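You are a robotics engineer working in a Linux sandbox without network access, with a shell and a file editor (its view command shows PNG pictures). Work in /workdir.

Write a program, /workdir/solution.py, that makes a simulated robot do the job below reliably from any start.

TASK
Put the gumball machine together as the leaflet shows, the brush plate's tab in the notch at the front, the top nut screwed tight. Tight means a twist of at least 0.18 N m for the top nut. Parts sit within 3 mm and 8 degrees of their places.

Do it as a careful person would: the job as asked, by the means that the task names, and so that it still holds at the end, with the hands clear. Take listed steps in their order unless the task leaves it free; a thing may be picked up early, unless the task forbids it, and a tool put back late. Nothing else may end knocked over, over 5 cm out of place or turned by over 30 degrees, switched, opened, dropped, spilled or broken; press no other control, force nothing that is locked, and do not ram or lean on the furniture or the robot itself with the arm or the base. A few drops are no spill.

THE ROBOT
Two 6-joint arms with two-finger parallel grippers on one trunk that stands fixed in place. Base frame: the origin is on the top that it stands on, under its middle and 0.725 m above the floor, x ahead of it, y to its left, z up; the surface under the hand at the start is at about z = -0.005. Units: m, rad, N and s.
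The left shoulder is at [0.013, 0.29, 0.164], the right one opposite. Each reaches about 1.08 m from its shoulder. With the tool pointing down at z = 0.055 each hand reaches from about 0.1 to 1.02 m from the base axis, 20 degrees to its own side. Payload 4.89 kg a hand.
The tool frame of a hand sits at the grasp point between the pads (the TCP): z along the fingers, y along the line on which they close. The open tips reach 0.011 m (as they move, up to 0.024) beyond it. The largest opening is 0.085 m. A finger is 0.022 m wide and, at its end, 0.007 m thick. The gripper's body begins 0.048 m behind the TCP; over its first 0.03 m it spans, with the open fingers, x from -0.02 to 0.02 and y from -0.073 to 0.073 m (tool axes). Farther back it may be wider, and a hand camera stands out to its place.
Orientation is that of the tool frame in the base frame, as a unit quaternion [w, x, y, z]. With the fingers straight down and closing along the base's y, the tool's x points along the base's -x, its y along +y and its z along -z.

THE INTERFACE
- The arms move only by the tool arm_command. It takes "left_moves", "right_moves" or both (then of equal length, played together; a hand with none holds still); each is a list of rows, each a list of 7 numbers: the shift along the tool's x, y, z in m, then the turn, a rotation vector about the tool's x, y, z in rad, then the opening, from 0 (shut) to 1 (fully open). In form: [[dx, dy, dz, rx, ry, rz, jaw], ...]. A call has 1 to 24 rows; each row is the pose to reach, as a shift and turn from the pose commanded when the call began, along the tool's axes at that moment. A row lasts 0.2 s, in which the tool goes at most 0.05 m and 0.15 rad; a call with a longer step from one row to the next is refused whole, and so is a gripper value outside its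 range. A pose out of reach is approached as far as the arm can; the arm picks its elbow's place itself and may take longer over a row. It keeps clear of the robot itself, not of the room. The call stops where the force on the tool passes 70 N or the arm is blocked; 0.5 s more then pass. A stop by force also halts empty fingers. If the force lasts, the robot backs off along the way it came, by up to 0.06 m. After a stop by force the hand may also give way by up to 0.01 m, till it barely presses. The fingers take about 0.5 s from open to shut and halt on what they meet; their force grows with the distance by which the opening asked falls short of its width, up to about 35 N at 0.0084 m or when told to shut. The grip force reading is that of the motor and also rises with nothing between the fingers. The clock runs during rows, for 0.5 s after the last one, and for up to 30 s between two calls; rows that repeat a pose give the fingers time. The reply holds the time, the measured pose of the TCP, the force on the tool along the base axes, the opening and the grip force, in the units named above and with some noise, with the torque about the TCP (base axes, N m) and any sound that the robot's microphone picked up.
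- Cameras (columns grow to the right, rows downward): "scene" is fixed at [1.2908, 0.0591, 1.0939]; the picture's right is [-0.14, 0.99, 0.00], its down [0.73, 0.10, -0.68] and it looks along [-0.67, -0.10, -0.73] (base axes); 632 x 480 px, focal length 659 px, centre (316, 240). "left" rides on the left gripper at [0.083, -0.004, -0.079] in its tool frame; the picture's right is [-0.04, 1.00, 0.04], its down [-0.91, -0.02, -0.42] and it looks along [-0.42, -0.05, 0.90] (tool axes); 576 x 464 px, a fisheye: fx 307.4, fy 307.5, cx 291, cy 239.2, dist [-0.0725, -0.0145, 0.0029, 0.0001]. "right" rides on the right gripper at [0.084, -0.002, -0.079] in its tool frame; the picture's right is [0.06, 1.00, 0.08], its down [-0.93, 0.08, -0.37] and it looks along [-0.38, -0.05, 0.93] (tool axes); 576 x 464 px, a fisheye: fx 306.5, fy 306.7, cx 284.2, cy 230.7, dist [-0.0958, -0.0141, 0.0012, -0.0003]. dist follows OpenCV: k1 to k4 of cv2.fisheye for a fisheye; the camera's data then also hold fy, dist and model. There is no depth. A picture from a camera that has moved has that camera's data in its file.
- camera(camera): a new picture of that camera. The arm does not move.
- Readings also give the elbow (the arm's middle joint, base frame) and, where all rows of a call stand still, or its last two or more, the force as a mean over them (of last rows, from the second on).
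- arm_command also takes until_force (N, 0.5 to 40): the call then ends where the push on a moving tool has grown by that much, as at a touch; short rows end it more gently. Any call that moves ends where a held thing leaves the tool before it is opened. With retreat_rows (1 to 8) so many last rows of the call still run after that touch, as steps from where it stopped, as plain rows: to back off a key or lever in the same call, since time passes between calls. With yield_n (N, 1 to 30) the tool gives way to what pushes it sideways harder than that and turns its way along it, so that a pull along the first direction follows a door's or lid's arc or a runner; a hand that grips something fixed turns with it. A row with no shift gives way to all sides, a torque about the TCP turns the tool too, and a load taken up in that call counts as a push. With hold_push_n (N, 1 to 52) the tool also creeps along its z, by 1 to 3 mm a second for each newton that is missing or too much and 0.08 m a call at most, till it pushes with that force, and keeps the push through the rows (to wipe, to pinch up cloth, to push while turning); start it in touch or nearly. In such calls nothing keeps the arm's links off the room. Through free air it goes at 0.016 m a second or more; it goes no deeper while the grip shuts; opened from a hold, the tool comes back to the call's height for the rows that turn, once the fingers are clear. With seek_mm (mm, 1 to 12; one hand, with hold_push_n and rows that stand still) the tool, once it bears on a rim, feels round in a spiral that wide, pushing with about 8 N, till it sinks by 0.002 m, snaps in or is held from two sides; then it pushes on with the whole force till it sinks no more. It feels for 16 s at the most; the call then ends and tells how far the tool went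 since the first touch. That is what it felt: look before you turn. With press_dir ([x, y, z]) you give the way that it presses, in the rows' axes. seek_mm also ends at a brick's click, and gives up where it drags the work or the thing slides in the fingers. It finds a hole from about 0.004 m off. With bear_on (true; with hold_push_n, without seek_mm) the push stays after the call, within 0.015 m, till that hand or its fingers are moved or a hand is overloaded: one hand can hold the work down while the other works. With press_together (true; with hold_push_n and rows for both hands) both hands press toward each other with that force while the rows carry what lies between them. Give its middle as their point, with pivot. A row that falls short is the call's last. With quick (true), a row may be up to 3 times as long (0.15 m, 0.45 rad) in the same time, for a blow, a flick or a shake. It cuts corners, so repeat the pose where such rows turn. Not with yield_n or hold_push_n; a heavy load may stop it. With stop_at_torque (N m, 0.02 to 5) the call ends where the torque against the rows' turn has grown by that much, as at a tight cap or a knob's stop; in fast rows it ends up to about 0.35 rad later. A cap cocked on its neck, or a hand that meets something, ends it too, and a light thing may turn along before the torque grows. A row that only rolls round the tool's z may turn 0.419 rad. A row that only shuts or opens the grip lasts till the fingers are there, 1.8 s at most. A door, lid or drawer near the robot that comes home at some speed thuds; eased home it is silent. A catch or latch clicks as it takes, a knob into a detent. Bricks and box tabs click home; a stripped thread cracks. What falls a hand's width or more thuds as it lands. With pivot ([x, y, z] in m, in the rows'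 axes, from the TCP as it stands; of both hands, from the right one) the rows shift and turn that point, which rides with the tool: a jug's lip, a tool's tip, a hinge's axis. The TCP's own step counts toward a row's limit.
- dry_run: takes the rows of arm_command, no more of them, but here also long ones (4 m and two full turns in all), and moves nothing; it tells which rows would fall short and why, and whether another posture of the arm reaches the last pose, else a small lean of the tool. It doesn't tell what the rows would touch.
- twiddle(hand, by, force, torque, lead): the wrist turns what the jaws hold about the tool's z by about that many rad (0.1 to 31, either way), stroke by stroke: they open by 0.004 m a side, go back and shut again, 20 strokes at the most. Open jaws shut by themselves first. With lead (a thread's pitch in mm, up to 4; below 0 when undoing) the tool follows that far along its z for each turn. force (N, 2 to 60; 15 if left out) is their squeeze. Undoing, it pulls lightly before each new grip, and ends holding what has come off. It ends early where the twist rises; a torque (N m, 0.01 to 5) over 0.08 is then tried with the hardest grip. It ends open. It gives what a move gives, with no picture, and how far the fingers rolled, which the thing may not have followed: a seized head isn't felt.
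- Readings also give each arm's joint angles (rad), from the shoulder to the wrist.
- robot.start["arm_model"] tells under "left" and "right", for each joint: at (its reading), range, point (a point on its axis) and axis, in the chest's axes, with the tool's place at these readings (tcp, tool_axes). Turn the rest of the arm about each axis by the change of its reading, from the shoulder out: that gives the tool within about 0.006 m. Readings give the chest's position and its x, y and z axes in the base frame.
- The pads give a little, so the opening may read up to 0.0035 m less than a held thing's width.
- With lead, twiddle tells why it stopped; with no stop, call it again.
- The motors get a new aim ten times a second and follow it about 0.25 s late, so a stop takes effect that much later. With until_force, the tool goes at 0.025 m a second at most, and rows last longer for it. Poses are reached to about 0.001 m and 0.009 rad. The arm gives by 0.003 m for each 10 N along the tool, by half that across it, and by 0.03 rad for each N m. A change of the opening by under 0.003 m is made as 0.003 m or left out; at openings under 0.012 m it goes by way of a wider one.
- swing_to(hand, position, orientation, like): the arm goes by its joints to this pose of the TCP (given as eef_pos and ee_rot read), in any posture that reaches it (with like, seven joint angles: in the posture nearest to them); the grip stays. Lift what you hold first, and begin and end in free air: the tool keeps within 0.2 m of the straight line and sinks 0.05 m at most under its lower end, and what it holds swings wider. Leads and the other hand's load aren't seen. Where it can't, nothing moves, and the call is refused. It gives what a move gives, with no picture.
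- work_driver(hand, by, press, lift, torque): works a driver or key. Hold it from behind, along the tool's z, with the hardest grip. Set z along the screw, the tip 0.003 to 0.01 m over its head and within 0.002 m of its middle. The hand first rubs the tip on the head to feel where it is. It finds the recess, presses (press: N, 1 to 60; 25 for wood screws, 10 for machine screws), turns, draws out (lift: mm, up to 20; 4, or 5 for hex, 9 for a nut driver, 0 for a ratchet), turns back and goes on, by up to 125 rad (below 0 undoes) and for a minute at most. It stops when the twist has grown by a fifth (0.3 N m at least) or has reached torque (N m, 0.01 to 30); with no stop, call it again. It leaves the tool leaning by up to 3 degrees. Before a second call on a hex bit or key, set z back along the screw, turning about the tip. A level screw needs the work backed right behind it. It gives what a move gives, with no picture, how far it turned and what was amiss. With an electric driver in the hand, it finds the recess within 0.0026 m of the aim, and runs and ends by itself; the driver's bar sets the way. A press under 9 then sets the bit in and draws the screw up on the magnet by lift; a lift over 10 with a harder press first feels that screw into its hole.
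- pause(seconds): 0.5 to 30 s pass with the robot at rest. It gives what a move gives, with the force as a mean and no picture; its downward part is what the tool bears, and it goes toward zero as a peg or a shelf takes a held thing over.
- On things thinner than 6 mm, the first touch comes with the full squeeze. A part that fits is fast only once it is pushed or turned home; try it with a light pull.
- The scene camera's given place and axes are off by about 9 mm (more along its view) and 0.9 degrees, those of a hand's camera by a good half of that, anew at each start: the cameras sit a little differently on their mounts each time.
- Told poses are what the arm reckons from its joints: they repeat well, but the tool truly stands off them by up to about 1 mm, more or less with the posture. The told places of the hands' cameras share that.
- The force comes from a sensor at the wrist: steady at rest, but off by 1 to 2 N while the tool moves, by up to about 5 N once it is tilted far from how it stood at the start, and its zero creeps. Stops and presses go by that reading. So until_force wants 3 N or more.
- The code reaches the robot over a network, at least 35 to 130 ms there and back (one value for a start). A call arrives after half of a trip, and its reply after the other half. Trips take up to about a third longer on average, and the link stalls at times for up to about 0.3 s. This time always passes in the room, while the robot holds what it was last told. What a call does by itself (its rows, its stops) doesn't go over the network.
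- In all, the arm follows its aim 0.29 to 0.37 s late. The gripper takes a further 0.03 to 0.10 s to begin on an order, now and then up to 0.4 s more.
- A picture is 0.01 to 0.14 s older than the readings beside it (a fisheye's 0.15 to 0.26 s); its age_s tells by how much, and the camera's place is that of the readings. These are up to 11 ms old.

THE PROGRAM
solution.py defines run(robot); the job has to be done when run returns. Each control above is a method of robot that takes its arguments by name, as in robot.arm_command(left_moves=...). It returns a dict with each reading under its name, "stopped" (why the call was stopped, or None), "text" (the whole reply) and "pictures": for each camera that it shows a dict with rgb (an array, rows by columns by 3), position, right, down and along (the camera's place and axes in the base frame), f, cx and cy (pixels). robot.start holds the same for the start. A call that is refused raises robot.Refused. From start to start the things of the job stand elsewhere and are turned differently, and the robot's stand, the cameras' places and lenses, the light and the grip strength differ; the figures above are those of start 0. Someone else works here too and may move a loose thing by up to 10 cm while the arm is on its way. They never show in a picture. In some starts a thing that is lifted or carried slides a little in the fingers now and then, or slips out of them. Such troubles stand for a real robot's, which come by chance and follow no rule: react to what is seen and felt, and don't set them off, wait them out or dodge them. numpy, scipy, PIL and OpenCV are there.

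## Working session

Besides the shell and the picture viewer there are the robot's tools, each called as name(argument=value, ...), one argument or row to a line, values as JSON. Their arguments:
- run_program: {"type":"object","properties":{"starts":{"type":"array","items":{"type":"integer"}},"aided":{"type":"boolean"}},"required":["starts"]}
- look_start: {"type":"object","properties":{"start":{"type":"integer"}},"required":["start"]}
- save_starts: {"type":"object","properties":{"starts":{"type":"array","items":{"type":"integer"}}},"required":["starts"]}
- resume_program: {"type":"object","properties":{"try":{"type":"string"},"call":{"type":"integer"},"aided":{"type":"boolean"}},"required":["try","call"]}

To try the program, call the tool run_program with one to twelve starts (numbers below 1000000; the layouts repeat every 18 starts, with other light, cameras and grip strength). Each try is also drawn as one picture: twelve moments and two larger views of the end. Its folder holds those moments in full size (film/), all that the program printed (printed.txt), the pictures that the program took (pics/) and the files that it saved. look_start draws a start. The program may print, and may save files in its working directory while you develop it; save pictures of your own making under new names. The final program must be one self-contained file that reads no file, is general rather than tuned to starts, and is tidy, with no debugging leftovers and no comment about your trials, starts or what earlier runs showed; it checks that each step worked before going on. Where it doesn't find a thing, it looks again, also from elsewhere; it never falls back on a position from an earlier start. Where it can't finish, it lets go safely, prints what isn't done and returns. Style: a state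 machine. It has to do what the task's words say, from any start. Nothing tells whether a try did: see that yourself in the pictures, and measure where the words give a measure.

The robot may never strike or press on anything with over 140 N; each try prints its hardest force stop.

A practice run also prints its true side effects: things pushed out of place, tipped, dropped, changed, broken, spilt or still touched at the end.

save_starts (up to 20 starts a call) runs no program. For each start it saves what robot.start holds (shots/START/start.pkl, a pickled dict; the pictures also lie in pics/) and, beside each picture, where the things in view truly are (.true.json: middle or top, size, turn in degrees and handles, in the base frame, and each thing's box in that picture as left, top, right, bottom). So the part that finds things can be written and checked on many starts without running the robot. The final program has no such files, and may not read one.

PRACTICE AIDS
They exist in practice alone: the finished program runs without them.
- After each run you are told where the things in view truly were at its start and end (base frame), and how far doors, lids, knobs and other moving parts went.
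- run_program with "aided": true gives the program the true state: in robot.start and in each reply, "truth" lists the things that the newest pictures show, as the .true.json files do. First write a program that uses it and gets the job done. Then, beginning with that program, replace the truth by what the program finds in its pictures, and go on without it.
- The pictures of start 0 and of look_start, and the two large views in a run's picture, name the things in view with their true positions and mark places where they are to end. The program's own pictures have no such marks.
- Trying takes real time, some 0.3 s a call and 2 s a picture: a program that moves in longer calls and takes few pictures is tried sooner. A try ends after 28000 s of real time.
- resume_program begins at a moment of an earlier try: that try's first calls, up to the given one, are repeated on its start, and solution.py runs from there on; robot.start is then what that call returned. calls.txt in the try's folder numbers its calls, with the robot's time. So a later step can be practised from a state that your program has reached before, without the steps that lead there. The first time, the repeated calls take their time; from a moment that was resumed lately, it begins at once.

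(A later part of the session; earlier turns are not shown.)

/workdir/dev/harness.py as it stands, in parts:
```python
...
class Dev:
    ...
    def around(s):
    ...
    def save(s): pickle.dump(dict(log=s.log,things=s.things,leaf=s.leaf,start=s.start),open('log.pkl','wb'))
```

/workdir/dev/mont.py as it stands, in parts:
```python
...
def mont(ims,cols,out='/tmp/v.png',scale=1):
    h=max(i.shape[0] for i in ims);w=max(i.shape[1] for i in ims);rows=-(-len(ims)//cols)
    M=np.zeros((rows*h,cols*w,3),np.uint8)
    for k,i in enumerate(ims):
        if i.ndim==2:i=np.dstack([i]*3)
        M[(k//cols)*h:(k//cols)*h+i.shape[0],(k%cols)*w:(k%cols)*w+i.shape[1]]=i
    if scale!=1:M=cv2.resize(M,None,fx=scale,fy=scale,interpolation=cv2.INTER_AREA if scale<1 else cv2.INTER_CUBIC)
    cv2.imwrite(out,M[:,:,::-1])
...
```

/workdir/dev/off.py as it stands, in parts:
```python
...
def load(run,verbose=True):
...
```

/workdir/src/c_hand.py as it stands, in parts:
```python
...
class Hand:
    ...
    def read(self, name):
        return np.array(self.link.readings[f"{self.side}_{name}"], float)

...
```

```bash
cd /workdir; cat src/c_hand.py src/d_view.py
```

```text
# ---------------------------------------------------------------------------------------------
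# The hands
# ---------------------------------------------------------------------------------------------

class Link:
    """The way to the robot; it keeps the newest readings."""

    def __init__(self, robot):
        self.robot, self.readings = robot, robot.start

    def call(self, control, **arguments):
        try:
            reply = getattr(self.robot, control)(**arguments)
        except self.robot.Refused as refusal:
            raise Trouble(f"{control} was refused: {refusal}") from refusal
        if "left_eef_pos" in reply:
            self.readings = reply
        return reply


class Hand:
    """One arm with its gripper and camera."""

    ROWS_PER_CALL = 24

    def __init__(self, link, side):
        self.link, self.side = link, side
        self.arm = Kinematics(side, link.readings)
        self.opening = MAX_OPENING
        self.mount = inverse(self.pose()) @ told_pose(link.readings["pictures"][side])

    def read(self, name):
        return np.array(self.link.readings[f"{self.side}_{name}"], float)

    def pose(self):
        return frame(self.read("eef_pos"), Rotation.from_quat(np.roll(self.read("ee_rot"), -1)).as_matrix())

    def joints(self):
        return np.delete(self.read("joint angles"), 2)

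    def stance(self):
        return min((self.arm.stance_of(self.pose(), backward) for backward in (False, True)),
                   key=lambda stance: abs(wrap(self.arm.mirror * stance[SWING] - self.joints()[0])))

    def shape(self, opening=None):
        return hand_balls(self.read("width") if opening is None else opening, self.mount[:3, 3])

    def balls(self, stance=None):
        """Balls (x, y, z, radius) that cover the arm with its foot."""
        stance = self.stance() if stance is None else stance
        centres, radii = self.arm.balls(stance[None], self.shape())
        foot = [(*self.arm.shoulder[:2], 0.1, 0.07), (*self.arm.shoulder[:2], 0.03, 0.09)]
        return np.concatenate([foot, np.column_stack([centres[0], radii])])

    def rows(self, poses):
        steps = [inverse(self.pose()) @ pose for pose in poses]
        return [[*map(float, step[:3, 3]), *map(float, rotation_vector(step[:3, :3])),
                 float(self.opening / MAX_OPENING)] for step in steps]

    def play(self, poses, **options):
        """Go through the poses, one to a row; the reply of the last call that was made."""
        for batch in np.array_split(np.array(poses), -(-len(poses) // self.ROWS_PER_CALL)):
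            reply = self.link.call("arm_command", **{f"{self.side}_moves": self.rows(batch)}, **options)
            if reply["stopped"]:
                break
            if length(self.pose()[:3, 3] - batch[-1][:3, 3]) > 0.012 and "hold_push_n" not in options:
                raise Trouble(f"the {self.side} arm fell short")
        return reply

    def move(self, goal, speed=0.1, rest=0, **options):
        """Go to a pose in a straight line, and rest there for so many rows."""
        start = self.pose()
        shift, turn = goal[:3, 3] - start[:3, 3], rotation_vector(goal[:3, :3] @ start[:3, :3].T)
        count = int(max(length(shift) / (0.2 * speed), length(turn) / 0.1)) + 1
        poses = [frame(start[:3, 3] + share * shift, rotation(share * turn) @ start[:3, :3])
                 for share in np.arange(1, count + 1) / count]
        return self.play(poses + [goal] * rest, **options)

    def feel(self, shift, force):
        """Move slowly by the shift; whether a push of that force ended the move early."""
        speed = max(0.012, length(shift) / 4.6)
        return bool(self.move(shifted(self.pose(), shift), speed, until_force=force)["stopped"])

    def follow(self, path, speed):
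        """Go along a path of stances, slowing to a rest at each corner."""
        poses = []
        for first, second in zip(path, path[1:]):
            tcp, axes = self.arm.tool(np.linspace(first, second, 21))
            turns = rotation_vector(axes[1:] @ axes[:-1].transpose(0, 2, 1))
            count = int(20 * max(length(np.diff(tcp, axis=0)).max() / (0.2 * speed),
                                 length(turns).max() / (0.65 * speed),
                                 abs(second[SWING] - first[SWING]) / 20 / (0.5 * speed))) + 1
            shares = np.cumsum([0.5] + [1] * (count - 1) + [0.35, 0.15, 0]) / count
            poses += [self.arm.pose(first + share * (second - first)) for share in shares]
        stopped = self.play(poses + poses[-1:])["stopped"]
        if stopped:
            raise Trouble(stopped)

    def grip(self, opening):
        """Ask for an opening; the opening that the fingers reach."""
        self.opening = float(np.clip(opening, 0, MAX_OPENING))
        self.play([self.pose()] * 2)
        return float(self.read("width"))


# ---------------------------------------------------------------------------------------------
# Pictures
# ---------------------------------------------------------------------------------------------

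def told_pose(picture):
    axes = np.column_stack([picture["right"], picture["down"], picture["along"]])
    return frame(picture["position"], Rotation.from_matrix(axes).as_matrix())


def sample(image, pixels, method=cv2.INTER_LINEAR):
    """The image's values at pixels (any shape x 2); zero outside of it."""
    flat = np.reshape(pixels, (-1, 2)).astype(np.float32)
    padded = np.pad(flat, ((0, -len(flat) % 512 or 512), (0, 0))).reshape(-1, 512, 2)
    values = cv2.remap(image, padded, None, method).reshape(-1, *image.shape[2:])
    return values[:len(flat)].reshape(*np.shape(pixels)[:-1], *image.shape[2:])


class Lens:
    """A camera's optics, and the correction to the pose that is told for it."""

    def __init__(self, picture):
        self.focal = np.array([picture["f"], picture.get("fy", picture["f"])])
        self.centre = np.array([picture["cx"], picture["cy"]])
        self.fisheye = picture.get("model") == "fisheye"
        self.terms = np.append(picture["dist"][::-1], 1) if self.fisheye else None
        self.correction = np.eye(4)
        height, width = picture["rgb"].shape[:2]
        self.all_rays = self.rays(np.stack(np.meshgrid(np.arange(width), np.arange(height)), -1))

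    def bent(self, angle):
        if self.fisheye:
            angle = np.minimum(angle, 1.4)
            return angle * np.polyval(self.terms, angle ** 2)
        return np.tan(np.minimum(angle, 1.5))

    def pixels(self, points):
        aside = length(points[..., :2]) + 1e-12
        scale = self.bent(np.arctan2(aside, points[..., 2])) / aside
        return self.centre + self.focal * points[..., :2] * scale[..., None]

    def rays(self, pixels):
        flat = (pixels - self.centre) / self.focal
        angles = np.linspace(0, 1.4, 1000)
        angle = np.interp(length(flat), np.maximum.accumulate(self.bent(angles)), angles)[..., None]
        return np.concatenate([unit(flat) * np.sin(angle), np.cos(angle)], -1)


class View:
    """One picture, with the place that it was taken from."""

    def __init__(self, picture, lens):
        self.rgb, self.lens, self.told = np.ascontiguousarray(picture["rgb"], np.uint8), lens, told_pose(picture)
        self.smooth = cv2.GaussianBlur(self.rgb.astype(np.float32), (0, 0), 0.8)
        self.clear = np.ones(self.rgb.shape[:2], np.uint8)
        if lens.fisheye:
            self.clear[lens.all_rays[..., 2] < np.cos(1.07)] = 0

    @property
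    def pose(self):
        return self.told @ self.lens.correction

    @property
    def eye(self):
        return self.pose[:3, 3]

    def pixels(self, points):
        return self.lens.pixels(apply(inverse(self.pose), points))

    def rays(self, pixels):
        return self.lens.rays(np.asarray(pixels, float)) @ self.pose[:3, :3].T

    def hide_balls(self, balls):
        """Leave out the pixels that look at these balls."""
        centres = apply(inverse(self.pose), balls[:, :3])
        limits = np.sqrt(np.maximum(1 - (balls[:, 3] / length(centres)) ** 2, 0))
        hidden = np.any(self.lens.all_rays[2::4, 2::4] @ unit(centres).T > limits, -1)
        self.clear[cv2.resize(hidden.astype(np.uint8), self.clear.shape[::-1]) > 0] = 0

    def hide_solid(self, corners):
        """Leave out the pixels that look at a convex body."""
        between = np.linspace(corners[:, None], corners[None], 4).reshape(-1, 3)
        cv2.fillConvexPoly(self.clear, cv2.convexHull(np.rint(self.pixels(between)).astype(np.int32)), 0)


def least_squares(residuals, guess, spread, tolerance, rounds=4):
    """Gauss-Newton with Cauchy weights; spread tells how far from zero each unknown may lie."""
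    values = np.array(guess, float)
    for _ in range(rounds):
        errors = residuals(values)
        slopes = np.column_stack([(residuals(values + step) - errors) / 1e-6
                                  for step in 1e-6 * np.eye(len(values))])
        weighted = slopes.T / (tolerance ** 2 + errors ** 2)
        values -= np.linalg.solve(weighted @ slopes + np.diag(spread ** -2.0),
                                  weighted @ errors + values / spread ** 2)
    return values


def small_pose(values):
    return frame(values[:3], rotation(values[3:6]))


@dataclass
class Edges:
    """Samples of an outline: points, directions along it and directions out of the thing."""
    points: np.ndarray
    along: np.ndarray
    outward: np.ndarray

    def __add__(self, other):
        return Edges(*map(np.concatenate, zip(vars(self).values(), vars(other).values())))

    def __getitem__(self, chosen):
        return Edges(*(values[chosen] for values in vars(self).values()))

    def seen(self, view, pose):
        """Their pixels, and their outward normals in the picture, with the thing at that pose."""
        pixels, ahead, outside = view.pixels(apply(pose, [
            self.points, self.points + 0.1 * MM * self.along, self.points + 0.1 * MM * self.outward]))
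        normals = unit(ahead - pixels) @ [[0, 1], [-1, 0]]
        return pixels, normals * np.sign(np.sum(normals * (outside - pixels), -1, keepdims=True))


def straight_edge(first, last, outward, count):
    first, last = np.array(first, float), np.array(last, float)
    return Edges(np.linspace(first, last, count + 2)[1:-1], np.tile(unit(last - first), (count, 1)),
                 np.tile(np.array(outward, float), (count, 1)))


def edge_strength(view, pixels, normals, shade):
    """How much the shade (weights of red, green, blue) falls outward; with None, any change."""
    fall = sample(view.smooth, pixels - 0.75 * normals) - sample(view.smooth, pixels + 0.75 * normals)
    strength = length(fall) if shade is None else fall @ np.float32(shade)
    return strength * sample(view.clear, pixels, cv2.INTER_NEAREST)


def nearest_edges(view, pixels, normals, reach, shade):
    """The places of the edges within reach along the normals, and their strengths (0: none)."""
    steps = np.arange(-reach, reach + 0.1, 0.5)
    spots = pixels[:, None] + steps[:, None] * normals[:, None]
    strength = edge_strength(view, spots, normals[:, None], shade)
    before, middle, after = strength[:, :-2], strength[:, 1:-1], strength[:, 2:]
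    peaks = np.where((middle >= before) & (middle > after) & (before > 0) & (after > 0), middle, 0)
    best = np.arange(len(pixels)), np.argmax(peaks / (1 + (steps[1:-1] / reach) ** 2), 1)
    fine = 0.25 * (before - after)[best] / np.minimum((before - 2 * middle + after)[best], -1e-6)
    return spots[:, 1:-1][best] + np.clip(fine, -0.5, 0.5)[:, None] * normals, peaks[best]


def best_shift(view, pixels, normals, reach, shade):
    """The shift of a whole outline, within reach, that lays it on the most edges."""
    best, step = np.zeros(2), 1.5 if reach > 8 else 1.0
    for span in (np.arange(-reach, reach + 0.1, step), np.arange(-1, 1.1, 0.5)):
        shifts = best + np.stack(np.meshgrid(span, span), -1).reshape(-1, 2)
        strength = edge_strength(view, pixels + shifts[:, None], normals, shade)
        best = shifts[np.argmax(np.sqrt(np.maximum(strength, 0)).sum(1))]
    return best


def keypoints(view):
    """Rays (camera frame) and descriptors of the marks that a view shows when laid flat."""
    span = np.linspace(-1.5, 1.5, 840)
    ground = np.stack([*np.meshgrid(span, -span), np.full((len(span),) * 2, -1.0)], -1)
    ground = (ground @ view.told[:3, :3]).astype(np.float32)
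    pixels = view.lens.pixels(ground)
    grey = sample(cv2.cvtColor(view.rgb, cv2.COLOR_RGB2GRAY), pixels, cv2.INTER_CUBIC)
    clear = cv2.erode(sample(view.clear, pixels, cv2.INTER_NEAREST), np.ones((15, 15)))
    marks, descriptors = cv2.SIFT_create(2500, contrastThreshold=0.03,
                                         enable_precise_upscale=True).detectAndCompute(grey, clear)
    return unit(sample(ground, np.reshape([mark.pt for mark in marks], (-1, 2)))), descriptors


def calibrate_aim(views):
    """Correct a hand camera's axes so that the rays to the same marks meet in all its views."""
    marks = [keypoints(view) for view in views]
    matches = []
    for first, second in itertools.combinations(range(len(views)), 2):
        (rays, descriptors), (other_rays, other_descriptors) = marks[first], marks[second]
        if min(len(rays), len(other_rays)) > 1:
            matches += [(first, second, *rays[best.queryIdx], *other_rays[best.trainIdx])
                        for best, rival in cv2.BFMatcher().knnMatch(descriptors, other_descriptors, k=2)
                        if best.distance < 0.75 * rival.distance]
    matches = np.reshape(matches, (-1, 8))
    told = np.array([view.told for view in views])

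    def misses(values):
        poses = (told @ small_pose(values))[matches[:, :2].astype(int)]
        rays = np.einsum("npij,npj->npi", poses[..., :3, :3], matches[:, 2:].reshape(-1, 2, 3))
        normals = np.cross((poses[:, 1, :3, 3] - poses[:, 0, :3, 3])[:, None], rays)
        return np.sum(normals[:, 0] * rays[:, 1], -1) / length(length(normals))

    values, spread = np.zeros(6), np.repeat([4 * MM, 0.5 * DEG], 3)
    matches = matches[np.abs(misses(values)) < 0.06]
    for tolerance in (0.02, 0.006, 0.002, 0.001):
        values = least_squares(misses, values, spread, tolerance)
    views[0].lens.correction = frame(axes=rotation(values[3:]))
    return np.sum(np.abs(misses(values)) < 0.002)


def pad_tip(opening):
    """How far the finger tips reach beyond the TCP; they swing on links of 57 mm."""
    return PAD_TIP - 0.057 + np.sqrt(0.057 ** 2 - (opening / 2 - 0.0052) ** 2)


def calibrate_place(views, mount, opening):
    """Correct a hand camera's place so that it shows the open fingers where they are."""
    lens, tip, side = views[0].lens, pad_tip(opening), PAD_HALF_WIDTH
    blend = View(dict(rgb=np.mean([view.rgb for view in views], 0), position=mount[:3, 3],
                      right=mount[:3, 0], down=mount[:3, 1], along=mount[:3, 2]), lens)
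    edges = []
    for y in (opening / 2, -opening / 2):
        edges += [straight_edge((-side, y, tip - 0.034), (-side, y, tip - 0.002), (0, -y, 0), 20),
                  straight_edge((0.002 - side, y, tip), (side - 0.002, y, tip), (0, -y, 0), 12),
                  straight_edge((side - 0.0006, y, tip - 0.0006),
                                (side - 0.0006, y + 0.007 * np.sign(y), tip - 0.0006), (1, 0, 1), 8)]
    edges = sum(edges[1:], edges[0])
    offset = np.zeros(3)
    for reach, tolerance in ((30, 3.0), (8, 1.5), (2, 0.7), (0, 0.4)):
        pixels, normals = edges.seen(blend, frame(offset))
        for finger in (edges.points[:, 1] > 0, edges.points[:, 1] < 0):
            pixels[finger] += best_shift(blend, pixels[finger], normals[finger], reach, (-1, -1, -1))
        found, strength = nearest_edges(blend, pixels, normals, 2.5, (-1, -1, -1))

        def misses(values):
            return np.sum((blend.pixels(edges.points + values) - found) * normals, -1)[strength > 0]

        offset = least_squares(misses, offset, np.full(3, 5 * MM), tolerance)
    agreement = np.sum(np.abs(misses(offset)) < 0.7) / len(edges.points)
    lens.correction[:3, 3] = -offset @ mount[:3, :3]
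    return agreement
```

```bash
cd /workdir; cat dev/harness.py dev/off.py dev/dims.py dev/mont.py; tail -80 solution.py
```

```text
import pickle,time
def told_pose(p): return frame(p['position'],np.column_stack([p['right'],p['down'],p['along']]))
def leaflet_planes(t):
    c=np.array(t['centre']);a=t['yaw']*DEG;u=heading(np.array(a));f=heading(np.array(a-np.pi/2));W,D,H=t['size']
    P=[(*u,u@c+W/2),(*-u,-u@c+W/2)];V=c-UP*H/2+np.array([[.229,0],[-.135,.632],[-.229,0]])*W@[f,UP]
    for a in np.radians([0,30,60,90,120,145,171.5]): n=f*np.cos(a)+UP*np.sin(a);P.append((*n,(V@n).max()))
    return np.array(P)
class Dev:
    def __init__(s,robot):
        s.link=Link(robot);s.H={h:Hand(s.link,h) for h in('left','right')};s.log=[];s.things={};s.leaf={}
        s.note(robot.start)
        for c,p in robot.start['pictures'].items(): s.rec(c,p,'start')
        s.start={k:v for k,v in robot.start.items()}
    def note(s,r):
        for t in r.get('truth',[]):
            if t['name']=='leaflet': s.leaf[tuple(np.round(t['centre'],2))]=t
            elif t['name']=='thumb nut': s.things['thumb nut'+str(np.round(t['centre'],2))]=t
            else: s.things[t['name']]=t
    def rec(s,c,p,tag):
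        p=dict(p);p.update(cam=c,tag=tag,readings={k:v for k,v in s.link.readings.items() if k not in('pictures','arm_model')});s.log.append(p)
    def pic(s,c,tag):
        r=s.link.call('camera',camera=c);s.note(r);s.rec(c,r['pictures'][c],tag)
    def other(s,h): return s.H['left' if h.side=='right' else 'right']
    def space(s,h,skip=(),known=True,load=np.zeros((0,4)),other=True):
        posts=[]
        if known:
            for n,t in s.things.items():
                if n in skip: continue
                if 'base' in n:
                    k=t['size'][2]/.232;c=np.array(t['centre'])-.0065*k*heading(np.array((t['yaw']-90)*DEG));z=t['foot_top_z'][0]
                    posts+=[(*c[:2],.082*k,z+.076*k),(*c[:2],.053*k,z+.1*k),(*c[:2],.008,z+.232*k)]
                else: posts.append((*t['centre'][:2],max(t['size'][:2])/2,t['foot_top_z'][1]))
        return Space(h.arm,h.shape(),load,-.003,posts,[leaflet_planes(t) for t in s.leaf.values()] if known else [],s.other(h).balls() if other else s.other(h).balls()[:3])
    def go(s,h,w,speed=.2,**k):
        t=time.time();p=s.space(h,**k).path(h.stance(),w)
        if p is None: print('no path',h.side,w.round(2),round(time.time()-t,1));return False
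        try: h.follow(p,speed)
        except Trouble as e: print(e,[l for l in s.link.readings['text'].split('\n') if 'reach' in l]);return False
        return True
    def around(s):
        for h in s.H.values():
            T=h.pose();T[2,3]=.42;h.move(T,.2)
        for h in s.H.values():
            w=h.stance()
            if w[REACH]<0:
                w[[REACH,HEIGHT]]=-.2,.74;s.go(h,w,known=False)
                w[REACH]=.2;T=h.arm.pose(w);q=Rotation.from_matrix(T[:3,:3]).as_quat()
                r=s.link.call('swing_to',hand=h.side,position=T[:3,3].tolist(),orientation=np.roll(q,1).tolist(),like=np.insert(h.arm.joints(w[None])[0][0],2,0).tolist())
                print(r['text'][:200],h.stance(),w)
            w[REACH]=np.clip(w[REACH],.3,.58);w[HEIGHT]=.66;sg=-1 if w[TURN]>0 else 1
            for tu,le in((-2.2,40),(-1.1,-5),(0,45),(1.1,-5),(2.2,40)):
                w=w.copy();w[TURN]=tu*sg;w[LEAN]=le*DEG
                if s.go(h,w,known=False): s.pic(h.side,'around')
            w=w.copy();w[LEAN]=0;w[REACH]=.35;s.go(h,w,known=False)
        s.pic('scene','around')
    def viewstance(s,h,pt,dist,yaw,lean,up=.1):
        C=h.mount;R=tool_axes(yaw,lean);v=unit(C[:3,2]-up*C[:3,1])
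        return h.arm.stance(np.array(pt)-R@(C[:3,3]+v*dist),yaw,lean)
    def save(s): pickle.dump(dict(log=s.log,things=s.things,leaf=s.leaf,start=s.start),open('log.pkl','wb'))
import pickle,sys,glob,time,os;sys.path.insert(0,'/workdir/dev')
from mont import *
for f in sorted(glob.glob('/workdir/src/*.py')): exec(compile(open(f).read(),f,'exec'))
np.set_printoptions(precision=4,suppress=True,linewidth=170)
def toolpose(p,h=None):
    r=p['readings'];h=h or p['cam'];return frame(r[h+'_eef_pos'],Rotation.from_quat(np.roll(r[h+'_ee_rot'],-1)).as_matrix())
def load(run,verbose=True):
    D=pickle.load(open(glob.glob(f'/workdir/runs/{run}*/log.pkl')[0],'rb'))
    D['lens']={c:Lens(p) for c,p in D['start']['pictures'].items()}
    D['V']=[View(p,D['lens'][p['cam']]) for p in D['log']]
    for cam in('left','right'):
        I=[i for i,p in enumerate(D['log']) if p['cam']==cam and p['tag'] in('start','around')];V=[D['V'][i] for i in I]
        for v in V: v.clear[cv2.blur(v.rgb.max(2),(5,5))<35]=0
        n=calibrate_aim(V);m=calibrate_place(V,inverse(toolpose(D['log'][I[0]]))@V[0].told,D['log'][I[1]]['readings'][cam+'_width'])
        c=V[0].lens.correction
        if verbose: print(cam,n,m,c[:3,3]*1e3,rotation_vector(c[:3,:3])/DEG)
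    return D
from cam0 import plane
def side(D,i,c,ur,vr,res,g=5,gam=.8):
    v=D['V'][i];c=np.array(c,float);a=azimuth(v.eye-c)
    print(i,'elev %.0f dist %.3f'%(np.degrees(np.arcsin(unit(v.eye-c)[2])),length(v.eye-c)))
    return plane(D['log'][i],c,heading(a+np.pi/2),UP,ur,vr,res,gam,g,v.pixels)
def top(D,i,c,a,r,res,g=5,gam=.8):
    return plane(D['log'][i],c,heading(np.array(a)),heading(np.array(a+np.pi/2)),(-r,r),(-r,r),res,gam,g,D['V'][i].pixels)
def crop(v,c,r,K):
    u=v.pixels(np.array(c));return cv2.resize(cv2.getRectSubPix(v.rgb,(2*r,2*r),tuple(map(float,np.rint(u)+.5))),None,fx=K,fy=K,interpolation=cv2.INTER_CUBIC)
exec(open('/workdir/dev/off.py').read())
def circ(r,z,sg,n=90):
    a=all_round(n);return Edges(r*heading(a)+z*UP,heading(a+np.pi/2),sg*heading(a))
def fitc(name,views,c,r,z,sg,shade,sel='all',fix=()):
    x=np.array([c[0],c[1],r*MM,z*MM-.006]);sp=np.array([1e-7 if k in fix else 1. for k in 'xyrz'])
    for it,reach in enumerate((4,3,2,2)):
        obs=[]
        for v in views:
            e=circ(x[2],x[3],sg);P=frame([*x[:2],0]);f=np.sum((v.eye-apply(P,e.points))*e.outward,1)
            m={'all':f==f,'away':f<0,'facing':f>0}[sel]
            if m.sum()<5: continue
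            px,nr=e[m].seen(v,P)
            if it==0: px+=best_shift(v,px,nr,4,shade)
            fo,st=nearest_edges(v,px,nr,reach,shade);k=st>max(4,.3*np.median(st));obs.append((v,np.flatnonzero(m)[k],fo[k],nr[k]))
        def res(d,split=False):
            y=x+d;p=circ(y[2],y[3],sg).points+[*y[:2],0];o=[np.sum((v.pixels(p[i])-f)*n,1) for v,i,f,n in obs];return o if split else np.concatenate(o)
        x=x+least_squares(res,np.zeros(4),sp,.6)
    print(f'{name:14s} xy {x[0]*1e3:.2f} {x[1]*1e3:.2f} r {x[2]*1e3:.2f} z {x[3]*1e3+6:.2f}',[round(float(np.median(abs(o))),2) for o in res(0,True)]);return x
import sys,numpy as np,cv2
def mont(ims,cols,out='/tmp/v.png',scale=1):
    h=max(i.shape[0] for i in ims);w=max(i.shape[1] for i in ims);rows=-(-len(ims)//cols)
    M=np.zeros((rows*h,cols*w,3),np.uint8)
    for k,i in enumerate(ims):
        if i.ndim==2:i=np.dstack([i]*3)
        M[(k//cols)*h:(k//cols)*h+i.shape[0],(k%cols)*w:(k%cols)*w+i.shape[1]]=i
    if scale!=1:M=cv2.resize(M,None,fx=scale,fy=scale,interpolation=cv2.INTER_AREA if scale<1 else cv2.INTER_CUBIC)
    cv2.imwrite(out,M[:,:,::-1])
if __name__=='__main__':
    mont([cv2.imread(f)[:,:,::-1] for f in sys.argv[3:]],int(sys.argv[1]),scale=float(sys.argv[2]))
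        self.opening = float(np.clip(opening, 0, MAX_OPENING))
        self.play([self.pose()] * 2)
        return float(self.read("width"))

import pickle,time
def told_pose(p): return frame(p['position'],np.column_stack([p['right'],p['down'],p['along']]))
def leaflet_planes(t):
    c=np.array(t['centre']);a=t['yaw']*DEG;u=heading(np.array(a));f=heading(np.array(a-np.pi/2));W,D,H=t['size']
    P=[(*u,u@c+W/2),(*-u,-u@c+W/2)];V=c-UP*H/2+np.array([[.229,0],[-.135,.632],[-.229,0]])*W@[f,UP]
    for a in np.radians([0,30,60,90,120,145,171.5]): n=f*np.cos(a)+UP*np.sin(a);P.append((*n,(V@n).max()))
    return np.array(P)
class Dev:
    def __init__(s,robot):
        s.link=Link(robot);s.H={h:Hand(s.link,h) for h in('left','right')};s.log=[];s.things={};s.leaf={}
        s.note(robot.start)
        for c,p in robot.start['pictures'].items(): s.rec(c,p,'start')
        s.start={k:v for k,v in robot.start.items()}
    def note(s,r):
        for t in r.get('truth',[]):
            if t['name']=='leaflet': s.leaf[tuple(np.round(t['centre'],2))]=t
            elif t['name']=='thumb nut': s.things['thumb nut'+str(np.round(t['centre'],2))]=t
            else: s.things[t['name']]=t
    def rec(s,c,p,tag):
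        p=dict(p);p.update(cam=c,tag=tag,readings={k:v for k,v in s.link.readings.items() if k not in('pictures','arm_model')});s.log.append(p)
    def pic(s,c,tag):
        r=s.link.call('camera',camera=c);s.note(r);s.rec(c,r['pictures'][c],tag)
    def other(s,h): return s.H['left' if h.side=='right' else 'right']
    def space(s,h,skip=(),known=True,load=np.zeros((0,4)),other=True):
        posts=[]
        if known:
            for n,t in s.things.items():
                if n in skip: continue
                if 'base' in n:
                    k=t['size'][2]/.232;c=np.array(t['centre'])-.0065*k*heading(np.array((t['yaw']-90)*DEG));z=t['foot_top_z'][0]
                    posts+=[(*c[:2],.082*k,z+.076*k),(*c[:2],.053*k,z+.1*k),(*c[:2],.008,z+.232*k)]
                else: posts.append((*t['centre'][:2],max(t['size'][:2])/2,t['foot_top_z'][1]))
        return Space(h.arm,h.shape(),load,-.003,posts,[leaflet_planes(t) for t in s.leaf.values()] if known else [],s.other(h).balls() if other else s.other(h).balls()[:3])
    def go(s,h,w,speed=.2,**k):
        t=time.time();p=s.space(h,**k).path(h.stance(),w)
        if p is None: print('no path',h.side,w.round(2),round(time.time()-t,1));return False
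        try: h.follow(p,speed)
        except Trouble as e: print(e,[l for l in s.link.readings['text'].split('\n') if 'reach' in l]);return False
        return True
    def around(s):
        for h in s.H.values():
            T=h.pose();T[2,3]=.42;h.move(T,.2)
        for h in s.H.values():
            w=h.stance()
            if w[REACH]<0:
                w[[REACH,HEIGHT]]=-.2,.74;s.go(h,w,known=False)
                w[REACH]=.2;T=h.arm.pose(w);q=Rotation.from_matrix(T[:3,:3]).as_quat()
                r=s.link.call('swing_to',hand=h.side,position=T[:3,3].tolist(),orientation=np.roll(q,1).tolist(),like=np.insert(h.arm.joints(w[None])[0][0],2,0).tolist())
                print(r['text'][:200],h.stance(),w)
            w[REACH]=np.clip(w[REACH],.3,.58);w[HEIGHT]=.66;sg=-1 if w[TURN]>0 else 1
            for tu,le in((-2.2,40),(-1.1,-5),(0,45),(1.1,-5),(2.2,40)):
                w=w.copy();w[TURN]=tu*sg;w[LEAN]=le*DEG
                if s.go(h,w,known=False): s.pic(h.side,'around')
            w=w.copy();w[LEAN]=0;w[REACH]=.35;s.go(h,w,known=False)
        s.pic('scene','around')
    def viewstance(s,h,pt,dist,yaw,lean,up=.1):
        C=h.mount;R=tool_axes(yaw,lean);v=unit(C[:3,2]-up*C[:3,1])
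        return h.arm.stance(np.array(pt)-R@(C[:3,3]+v*dist),yaw,lean)
    def save(s): pickle.dump(dict(log=s.log,things=s.things,leaf=s.leaf,start=s.start),open('log.pkl','wb'))
def run(robot):
    d=Dev(robot);t0=time.time();d.around();print('around',time.time()-t0)
    L,R=d.H['left'],d.H['right']
    d.go(L,np.array([.9,.35,.66,0,0]))
    h=R
    for w in (.06,.04,.025,.015,.007,0,.085): print(w,h.grip(w));d.pic('right','jaw')
    for n,dist,dz in(('gasket',.17,0),('candy wheel',.135,0),('gumball machine base',.24,0)):
        t=d.things[n];pt=np.array(t['centre'])+dz*UP
        for lean,cnt in((25,2),(-30,2),(-52,2),(48,2)):
            yaw=all_round(36);W=d.viewstance(h,pt,dist+(.03 if lean>0 else 0),yaw,lean*DEG,.1 if lean<40 else -.3);c=d.space(h).clearance(W)
            ok=np.flatnonzero(c>.008)
            if not len(ok): print('none',n,lean,c.max());continue
            ok=ok[np.argsort(W[ok,TURN])]
            for i in ([ok[0],ok[-1] if len(ok)<22 else ok[len(ok)//2]] if cnt==2 else [ok[len(ok)//2]]):
                if d.go(h,W[i]): d.pic(h.side,n+' %d'%lean)
    print(time.time()-t0)
    d.save()
```

```bash
cd /workdir; ls runs/008_start24 runs/008_start24/pics | head -80; cat shots/6/pics/000_scene.true.json | head -120; ls pics start0/pics
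```

```text
runs/008_start24:
calls.txt
film
film.png
log.pkl
pics
printed.txt
solution.py

runs/008_start24/pics:
000_left.json
000_left.png
000_right.json
000_right.png
000_scene.json
000_scene.png
005_left.json
005_left.png
007_left.json
007_left.png
010_left.json
010_left.png
012_left.json
012_left.png
015_left.json
015_left.png
019_right.json
019_right.png
021_right.json
021_right.png
024_right.json
024_right.png
026_right.json
026_right.png
029_right.json
029_right.png
031_scene.json
031_scene.png
036_right.json
036_right.png
038_right.json
038_right.png
040_right.json
040_right.png
043_right.json
043_right.png
045_right.json
045_right.png
047_right.json
047_right.png
049_right.json
049_right.png
053_right.json
053_right.png
057_right.json
057_right.png
063_right.json
063_right.png
067_right.json
067_right.png
071_right.json
071_right.png
075_right.json
075_right.png
079_right.json
079_right.png
085_right.json
085_right.png
090_right.json
090_right.png
094_right.json
094_right.png
098_right.json
098_right.png
103_right.json
103_right.png
107_right.json
107_right.png
111_right.json
111_right.png
{"time_s": 0.0, "things": [{"name": "candy wheel", "centre": [0.766, -0.24, 0.008], "size": [0.083, 0.083, 0.027], "yaw": 168.0, "tilt": 0, "foot_top_z": [-0.006, 0.022], "box": [356, 269, 401, 303]}, {"name": "brush plate", "centre": [0.643, 0.028, 0.003], "size": [0.08, 0.059, 0.017], "yaw": -16.0, "tilt": 0, "foot_top_z": [-0.006, 0.011], "box": [324, 191, 355, 210]}, {"name": "rod sleeve", "centre": [0.778, -0.092, 0.034], "size": [0.028, 0.028, 0.08], "yaw": 170.0, "tilt": 0, "foot_top_z": [-0.006, 0.074], "box": [385, 208, 399, 246]}, {"name": "gasket", "centre": [0.573, -0.559, -0.002], "size": [0.109, 0.109, 0.008], "yaw": 88.0, "tilt": 0, "foot_top_z": [-0.006, 0.002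], "box": [186, 381, 261, 448]}, {"name": "globe", "centre": [0.666, 0.158, 0.052], "size": [0.134, 0.134, 0.115], "yaw": -12.0, "tilt": 0, "foot_top_z": [-0.006, 0.109], "box": [331, 126, 386, 186]}, {"name": "gumball machine lid", "centre": [0.606, -0.377, 0.01], "size": [0.105, 0.105, 0.031], "yaw": 14.0, "tilt": 0, "foot_top_z": [-0.006, 0.025], "box": [247, 303, 308, 349]}, {"name": "top nut", "centre": [0.443, -0.095, 0.006], "size": [0.024, 0.024, 0.024], "yaw": 174.0, "tilt": 0, "foot_top_z": [-0.006, 0.018], "box": [234, 212, 246, 226]}, {"name": "gumball machine base", "centre": [0.623, -0.177, 0.108], "size": [0.132, 0.144, 0.227], "yaw": 103.0, "tilt": 0, "foot_top_z": [-0.006, 0.221], "box": [276, 158, 348, 279]}, {"name": "thumb nut", "centre": [0.512, 0.372, 0.008], "size": [0.023, 0.023, 0.027], "yaw": -56.0, "tilt": 0, "foot_top_z": [-0.006, 0.021]}, {"name": "leaflet", "centre": [0.291, -0.401, 0.123], "size": [0.408, 0.187, 0.258], "yaw": 91.0, "tilt": 0, "foot_top_z": [-0.006, 0.252], "box": [0, 129, 196, 417]}, {"name": "scrap tray", "centre": [0.664, 0.387, 0.006], "size": [0.169, 0.159, 0.024], "yaw": 75.0, "tilt": 0, "foot_top_z": [-0.006, 0.018], "box": [332, 112, 404, 153]}, {"name": "thumb nut", "centre": [0.523, 0.438, 0.008], "size": [0.023, 0.023, 0.027], "yaw": 44.0, "tilt": 0, "foot_top_z": [-0.006, 0.021], "box": [320, 114, 327, 125]}, {"name": "thumb nut", "centre": [0.531, 0.502, 0.008], "size": [0.023, 0.023, 0.027], "yaw": -18.0, "tilt": 0, "foot_top_z": [-0.006, 0.021], "box": [327, 106, 334, 116]}]}pics:

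start0/pics:
000_left.json
000_left.png
000_right.json
000_right.png
000_scene.json
000_scene.png
```

View /workdir/start0/pics/000_scene.png

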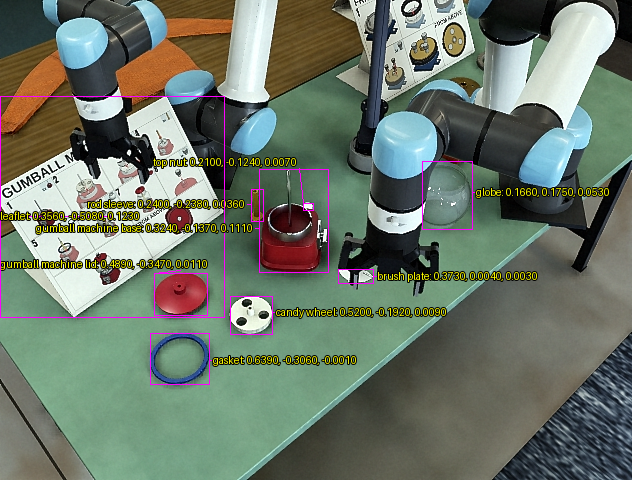

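```bash
cd /workdir; cat > /tmp/a.py <<'E'
exec(open('/workdir/dev/off.py').read())
D=load('006');E=load('008')
for i,p in enumerate(D['log']): print(i,p['cam'],p['tag'],end=' | ')
print()
for i,p in enumerate(E['log']): print(i,p['cam'],p['tag'],end=' | ')
ims=[D['log'][i]['rgb'] for i in (15,20,25,30,35)]+[E['log'][i]['rgb'] for i in (22,29,32,37)]
mont(ims,3,scale=0.9)
E
python3 /tmp/a.py
```

```text
left 3643 0.525 [ 0.2921 -0.5893 -3.886 ] [0.2269 0.3323 0.3304]
right 4927 0.6875 [ 0.9294 -2.6567 -0.6076] [-0.1377  0.2799 -0.4336]
left 3645 0.775 [ 3.2103  1.6954 -5.3117] [-0.0313  0.0136  0.4562]
right 3705 0.65 [ 3.1735  5.9426 -2.3432] [-0.6645 -0.2406  0.2617]
0 scene start | 1 right start | 2 left start | 3 left around | 4 left around | 5 left around | 6 left around | 7 left around | 8 right around | 9 right around | 10 right around | 11 right around | 12 right around | 13 scene around | 14 right gumball machine lid 25 | 15 right gumball machine lid 25 | 16 right gumball machine lid -30 | 17 right gumball machine lid -30 | 18 right gumball machine lid -52 | 19 right rod sleeve 25 | 20 right rod sleeve 25 | 21 right rod sleeve -30 | 22 right rod sleeve -30 | 23 right rod sleeve -52 | 24 right brush plate 25 | 25 right brush plate 25 | 26 right brush plate -30 | 27 right brush plate -30 | 28 right brush plate -52 | 29 right top nut 25 | 30 right top nut 25 | 31 right top nut -30 | 32 right top nut -30 | 33 right top nut -52 | 34 right globe 25 | 35 right globe 25 | 36 right globe -30 | 37 right globe -30 | 38 right globe -52 | 39 right globe 62 | 
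0 scene start | 1 right start | 2 left start | 3 left around | 4 left around | 5 left around | 6 left around | 7 left around | 8 right around | 9 right around | 10 right around | 11 right around | 12 right around | 13 scene around | 14 right jaw | 15 right jaw | 16 right jaw | 17 right jaw | 18 right jaw | 19 right jaw | 20 right jaw | 21 right gasket 25 | 22 right gasket 25 | 23 right gasket -30 | 24 right gasket -30 | 25 right gasket -52 | 26 right gasket 48 | 27 right gasket 48 | 28 right candy wheel 25 | 29 right candy wheel 25 | 30 right candy wheel -30 | 31 right candy wheel -30 | 32 right gumball machine base 25 | 33 right gumball machine base 25 | 34 right gumball machine base -30 | 35 right gumball machine base -30 | 36 right gumball machine base -52 | 37 right gumball machine base 48 | 38 right gumball machine base 48 | 
```

View /tmp/v.png

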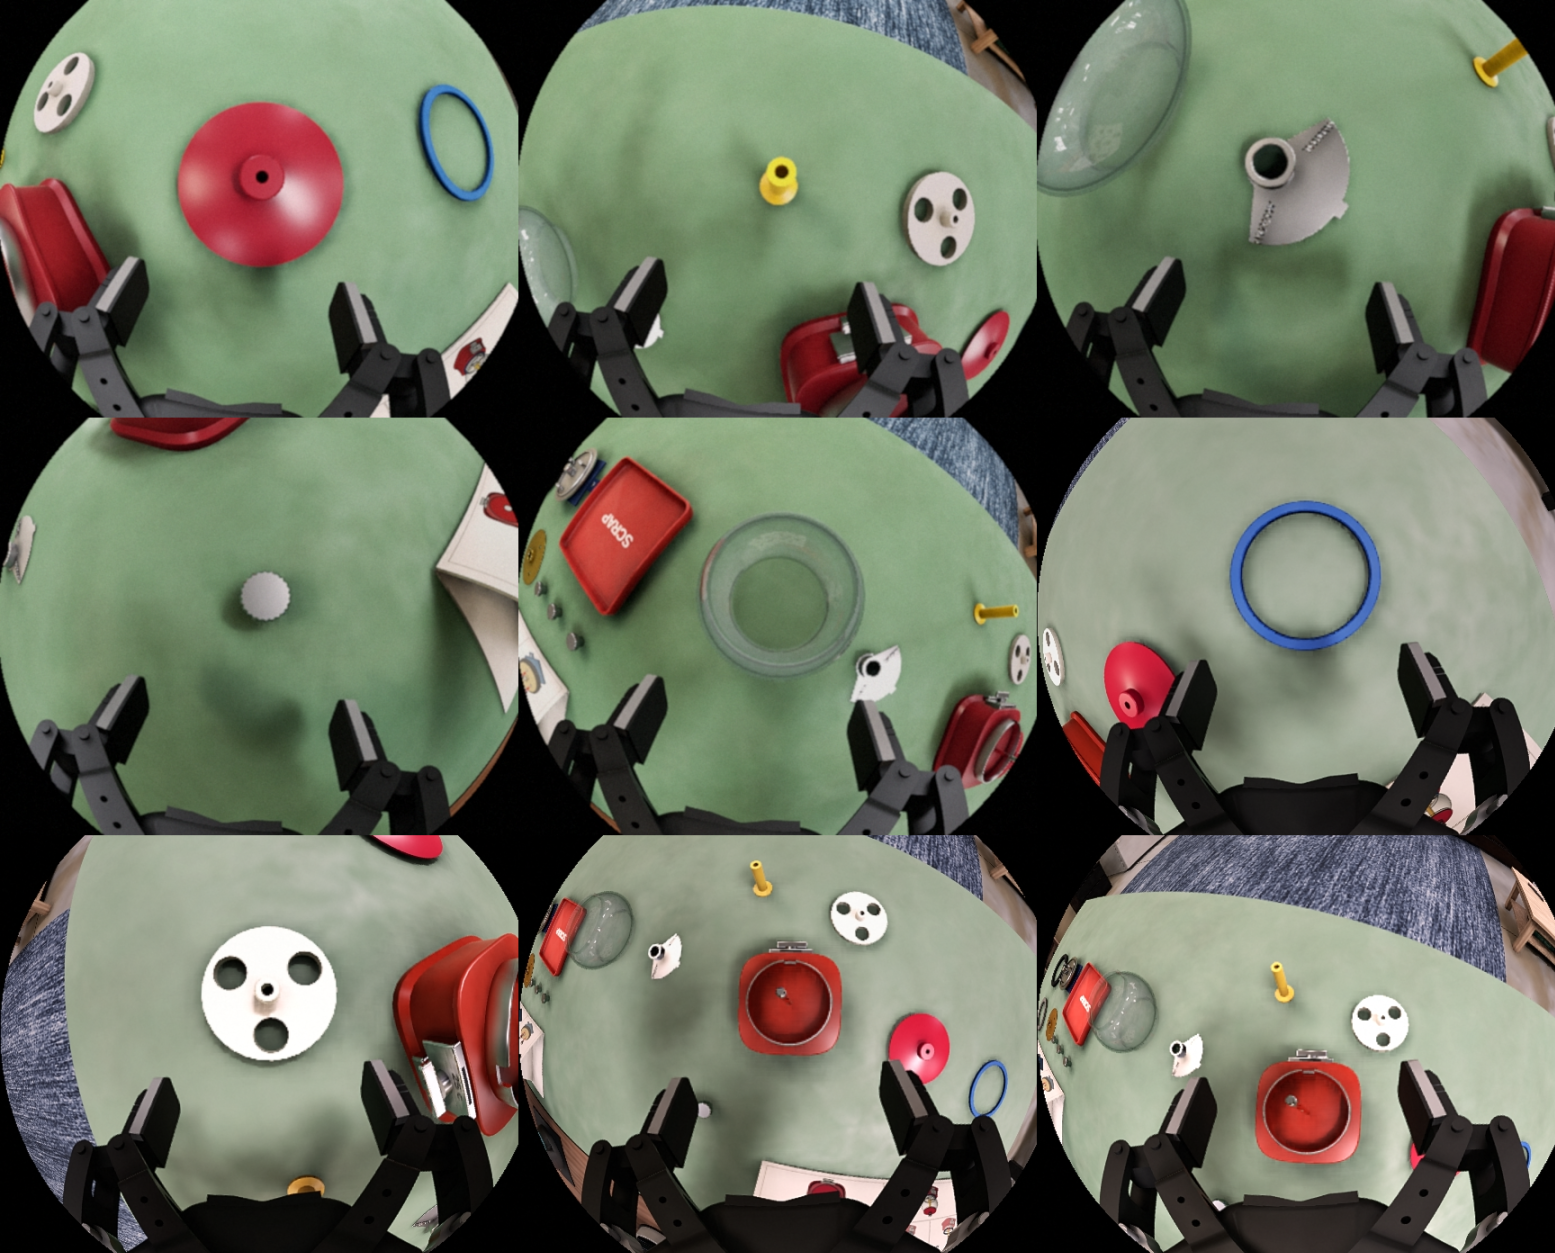

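```bash
cd /workdir; cat > dev/probe_around.py <<'E'
def run(robot):
    d=Dev(robot);t0=time.time()
    try: d.around()
    finally: d.save()
    print('around',time.time()-t0)
E
cat src/a_head.py src/b_plan.py src/c_hand.py dev/harness.py dev/probe_around.py > solution.py; df -h /workdir | tail -1
```

```text
/dev/vda        252G  1.7G   80G   3% /
```

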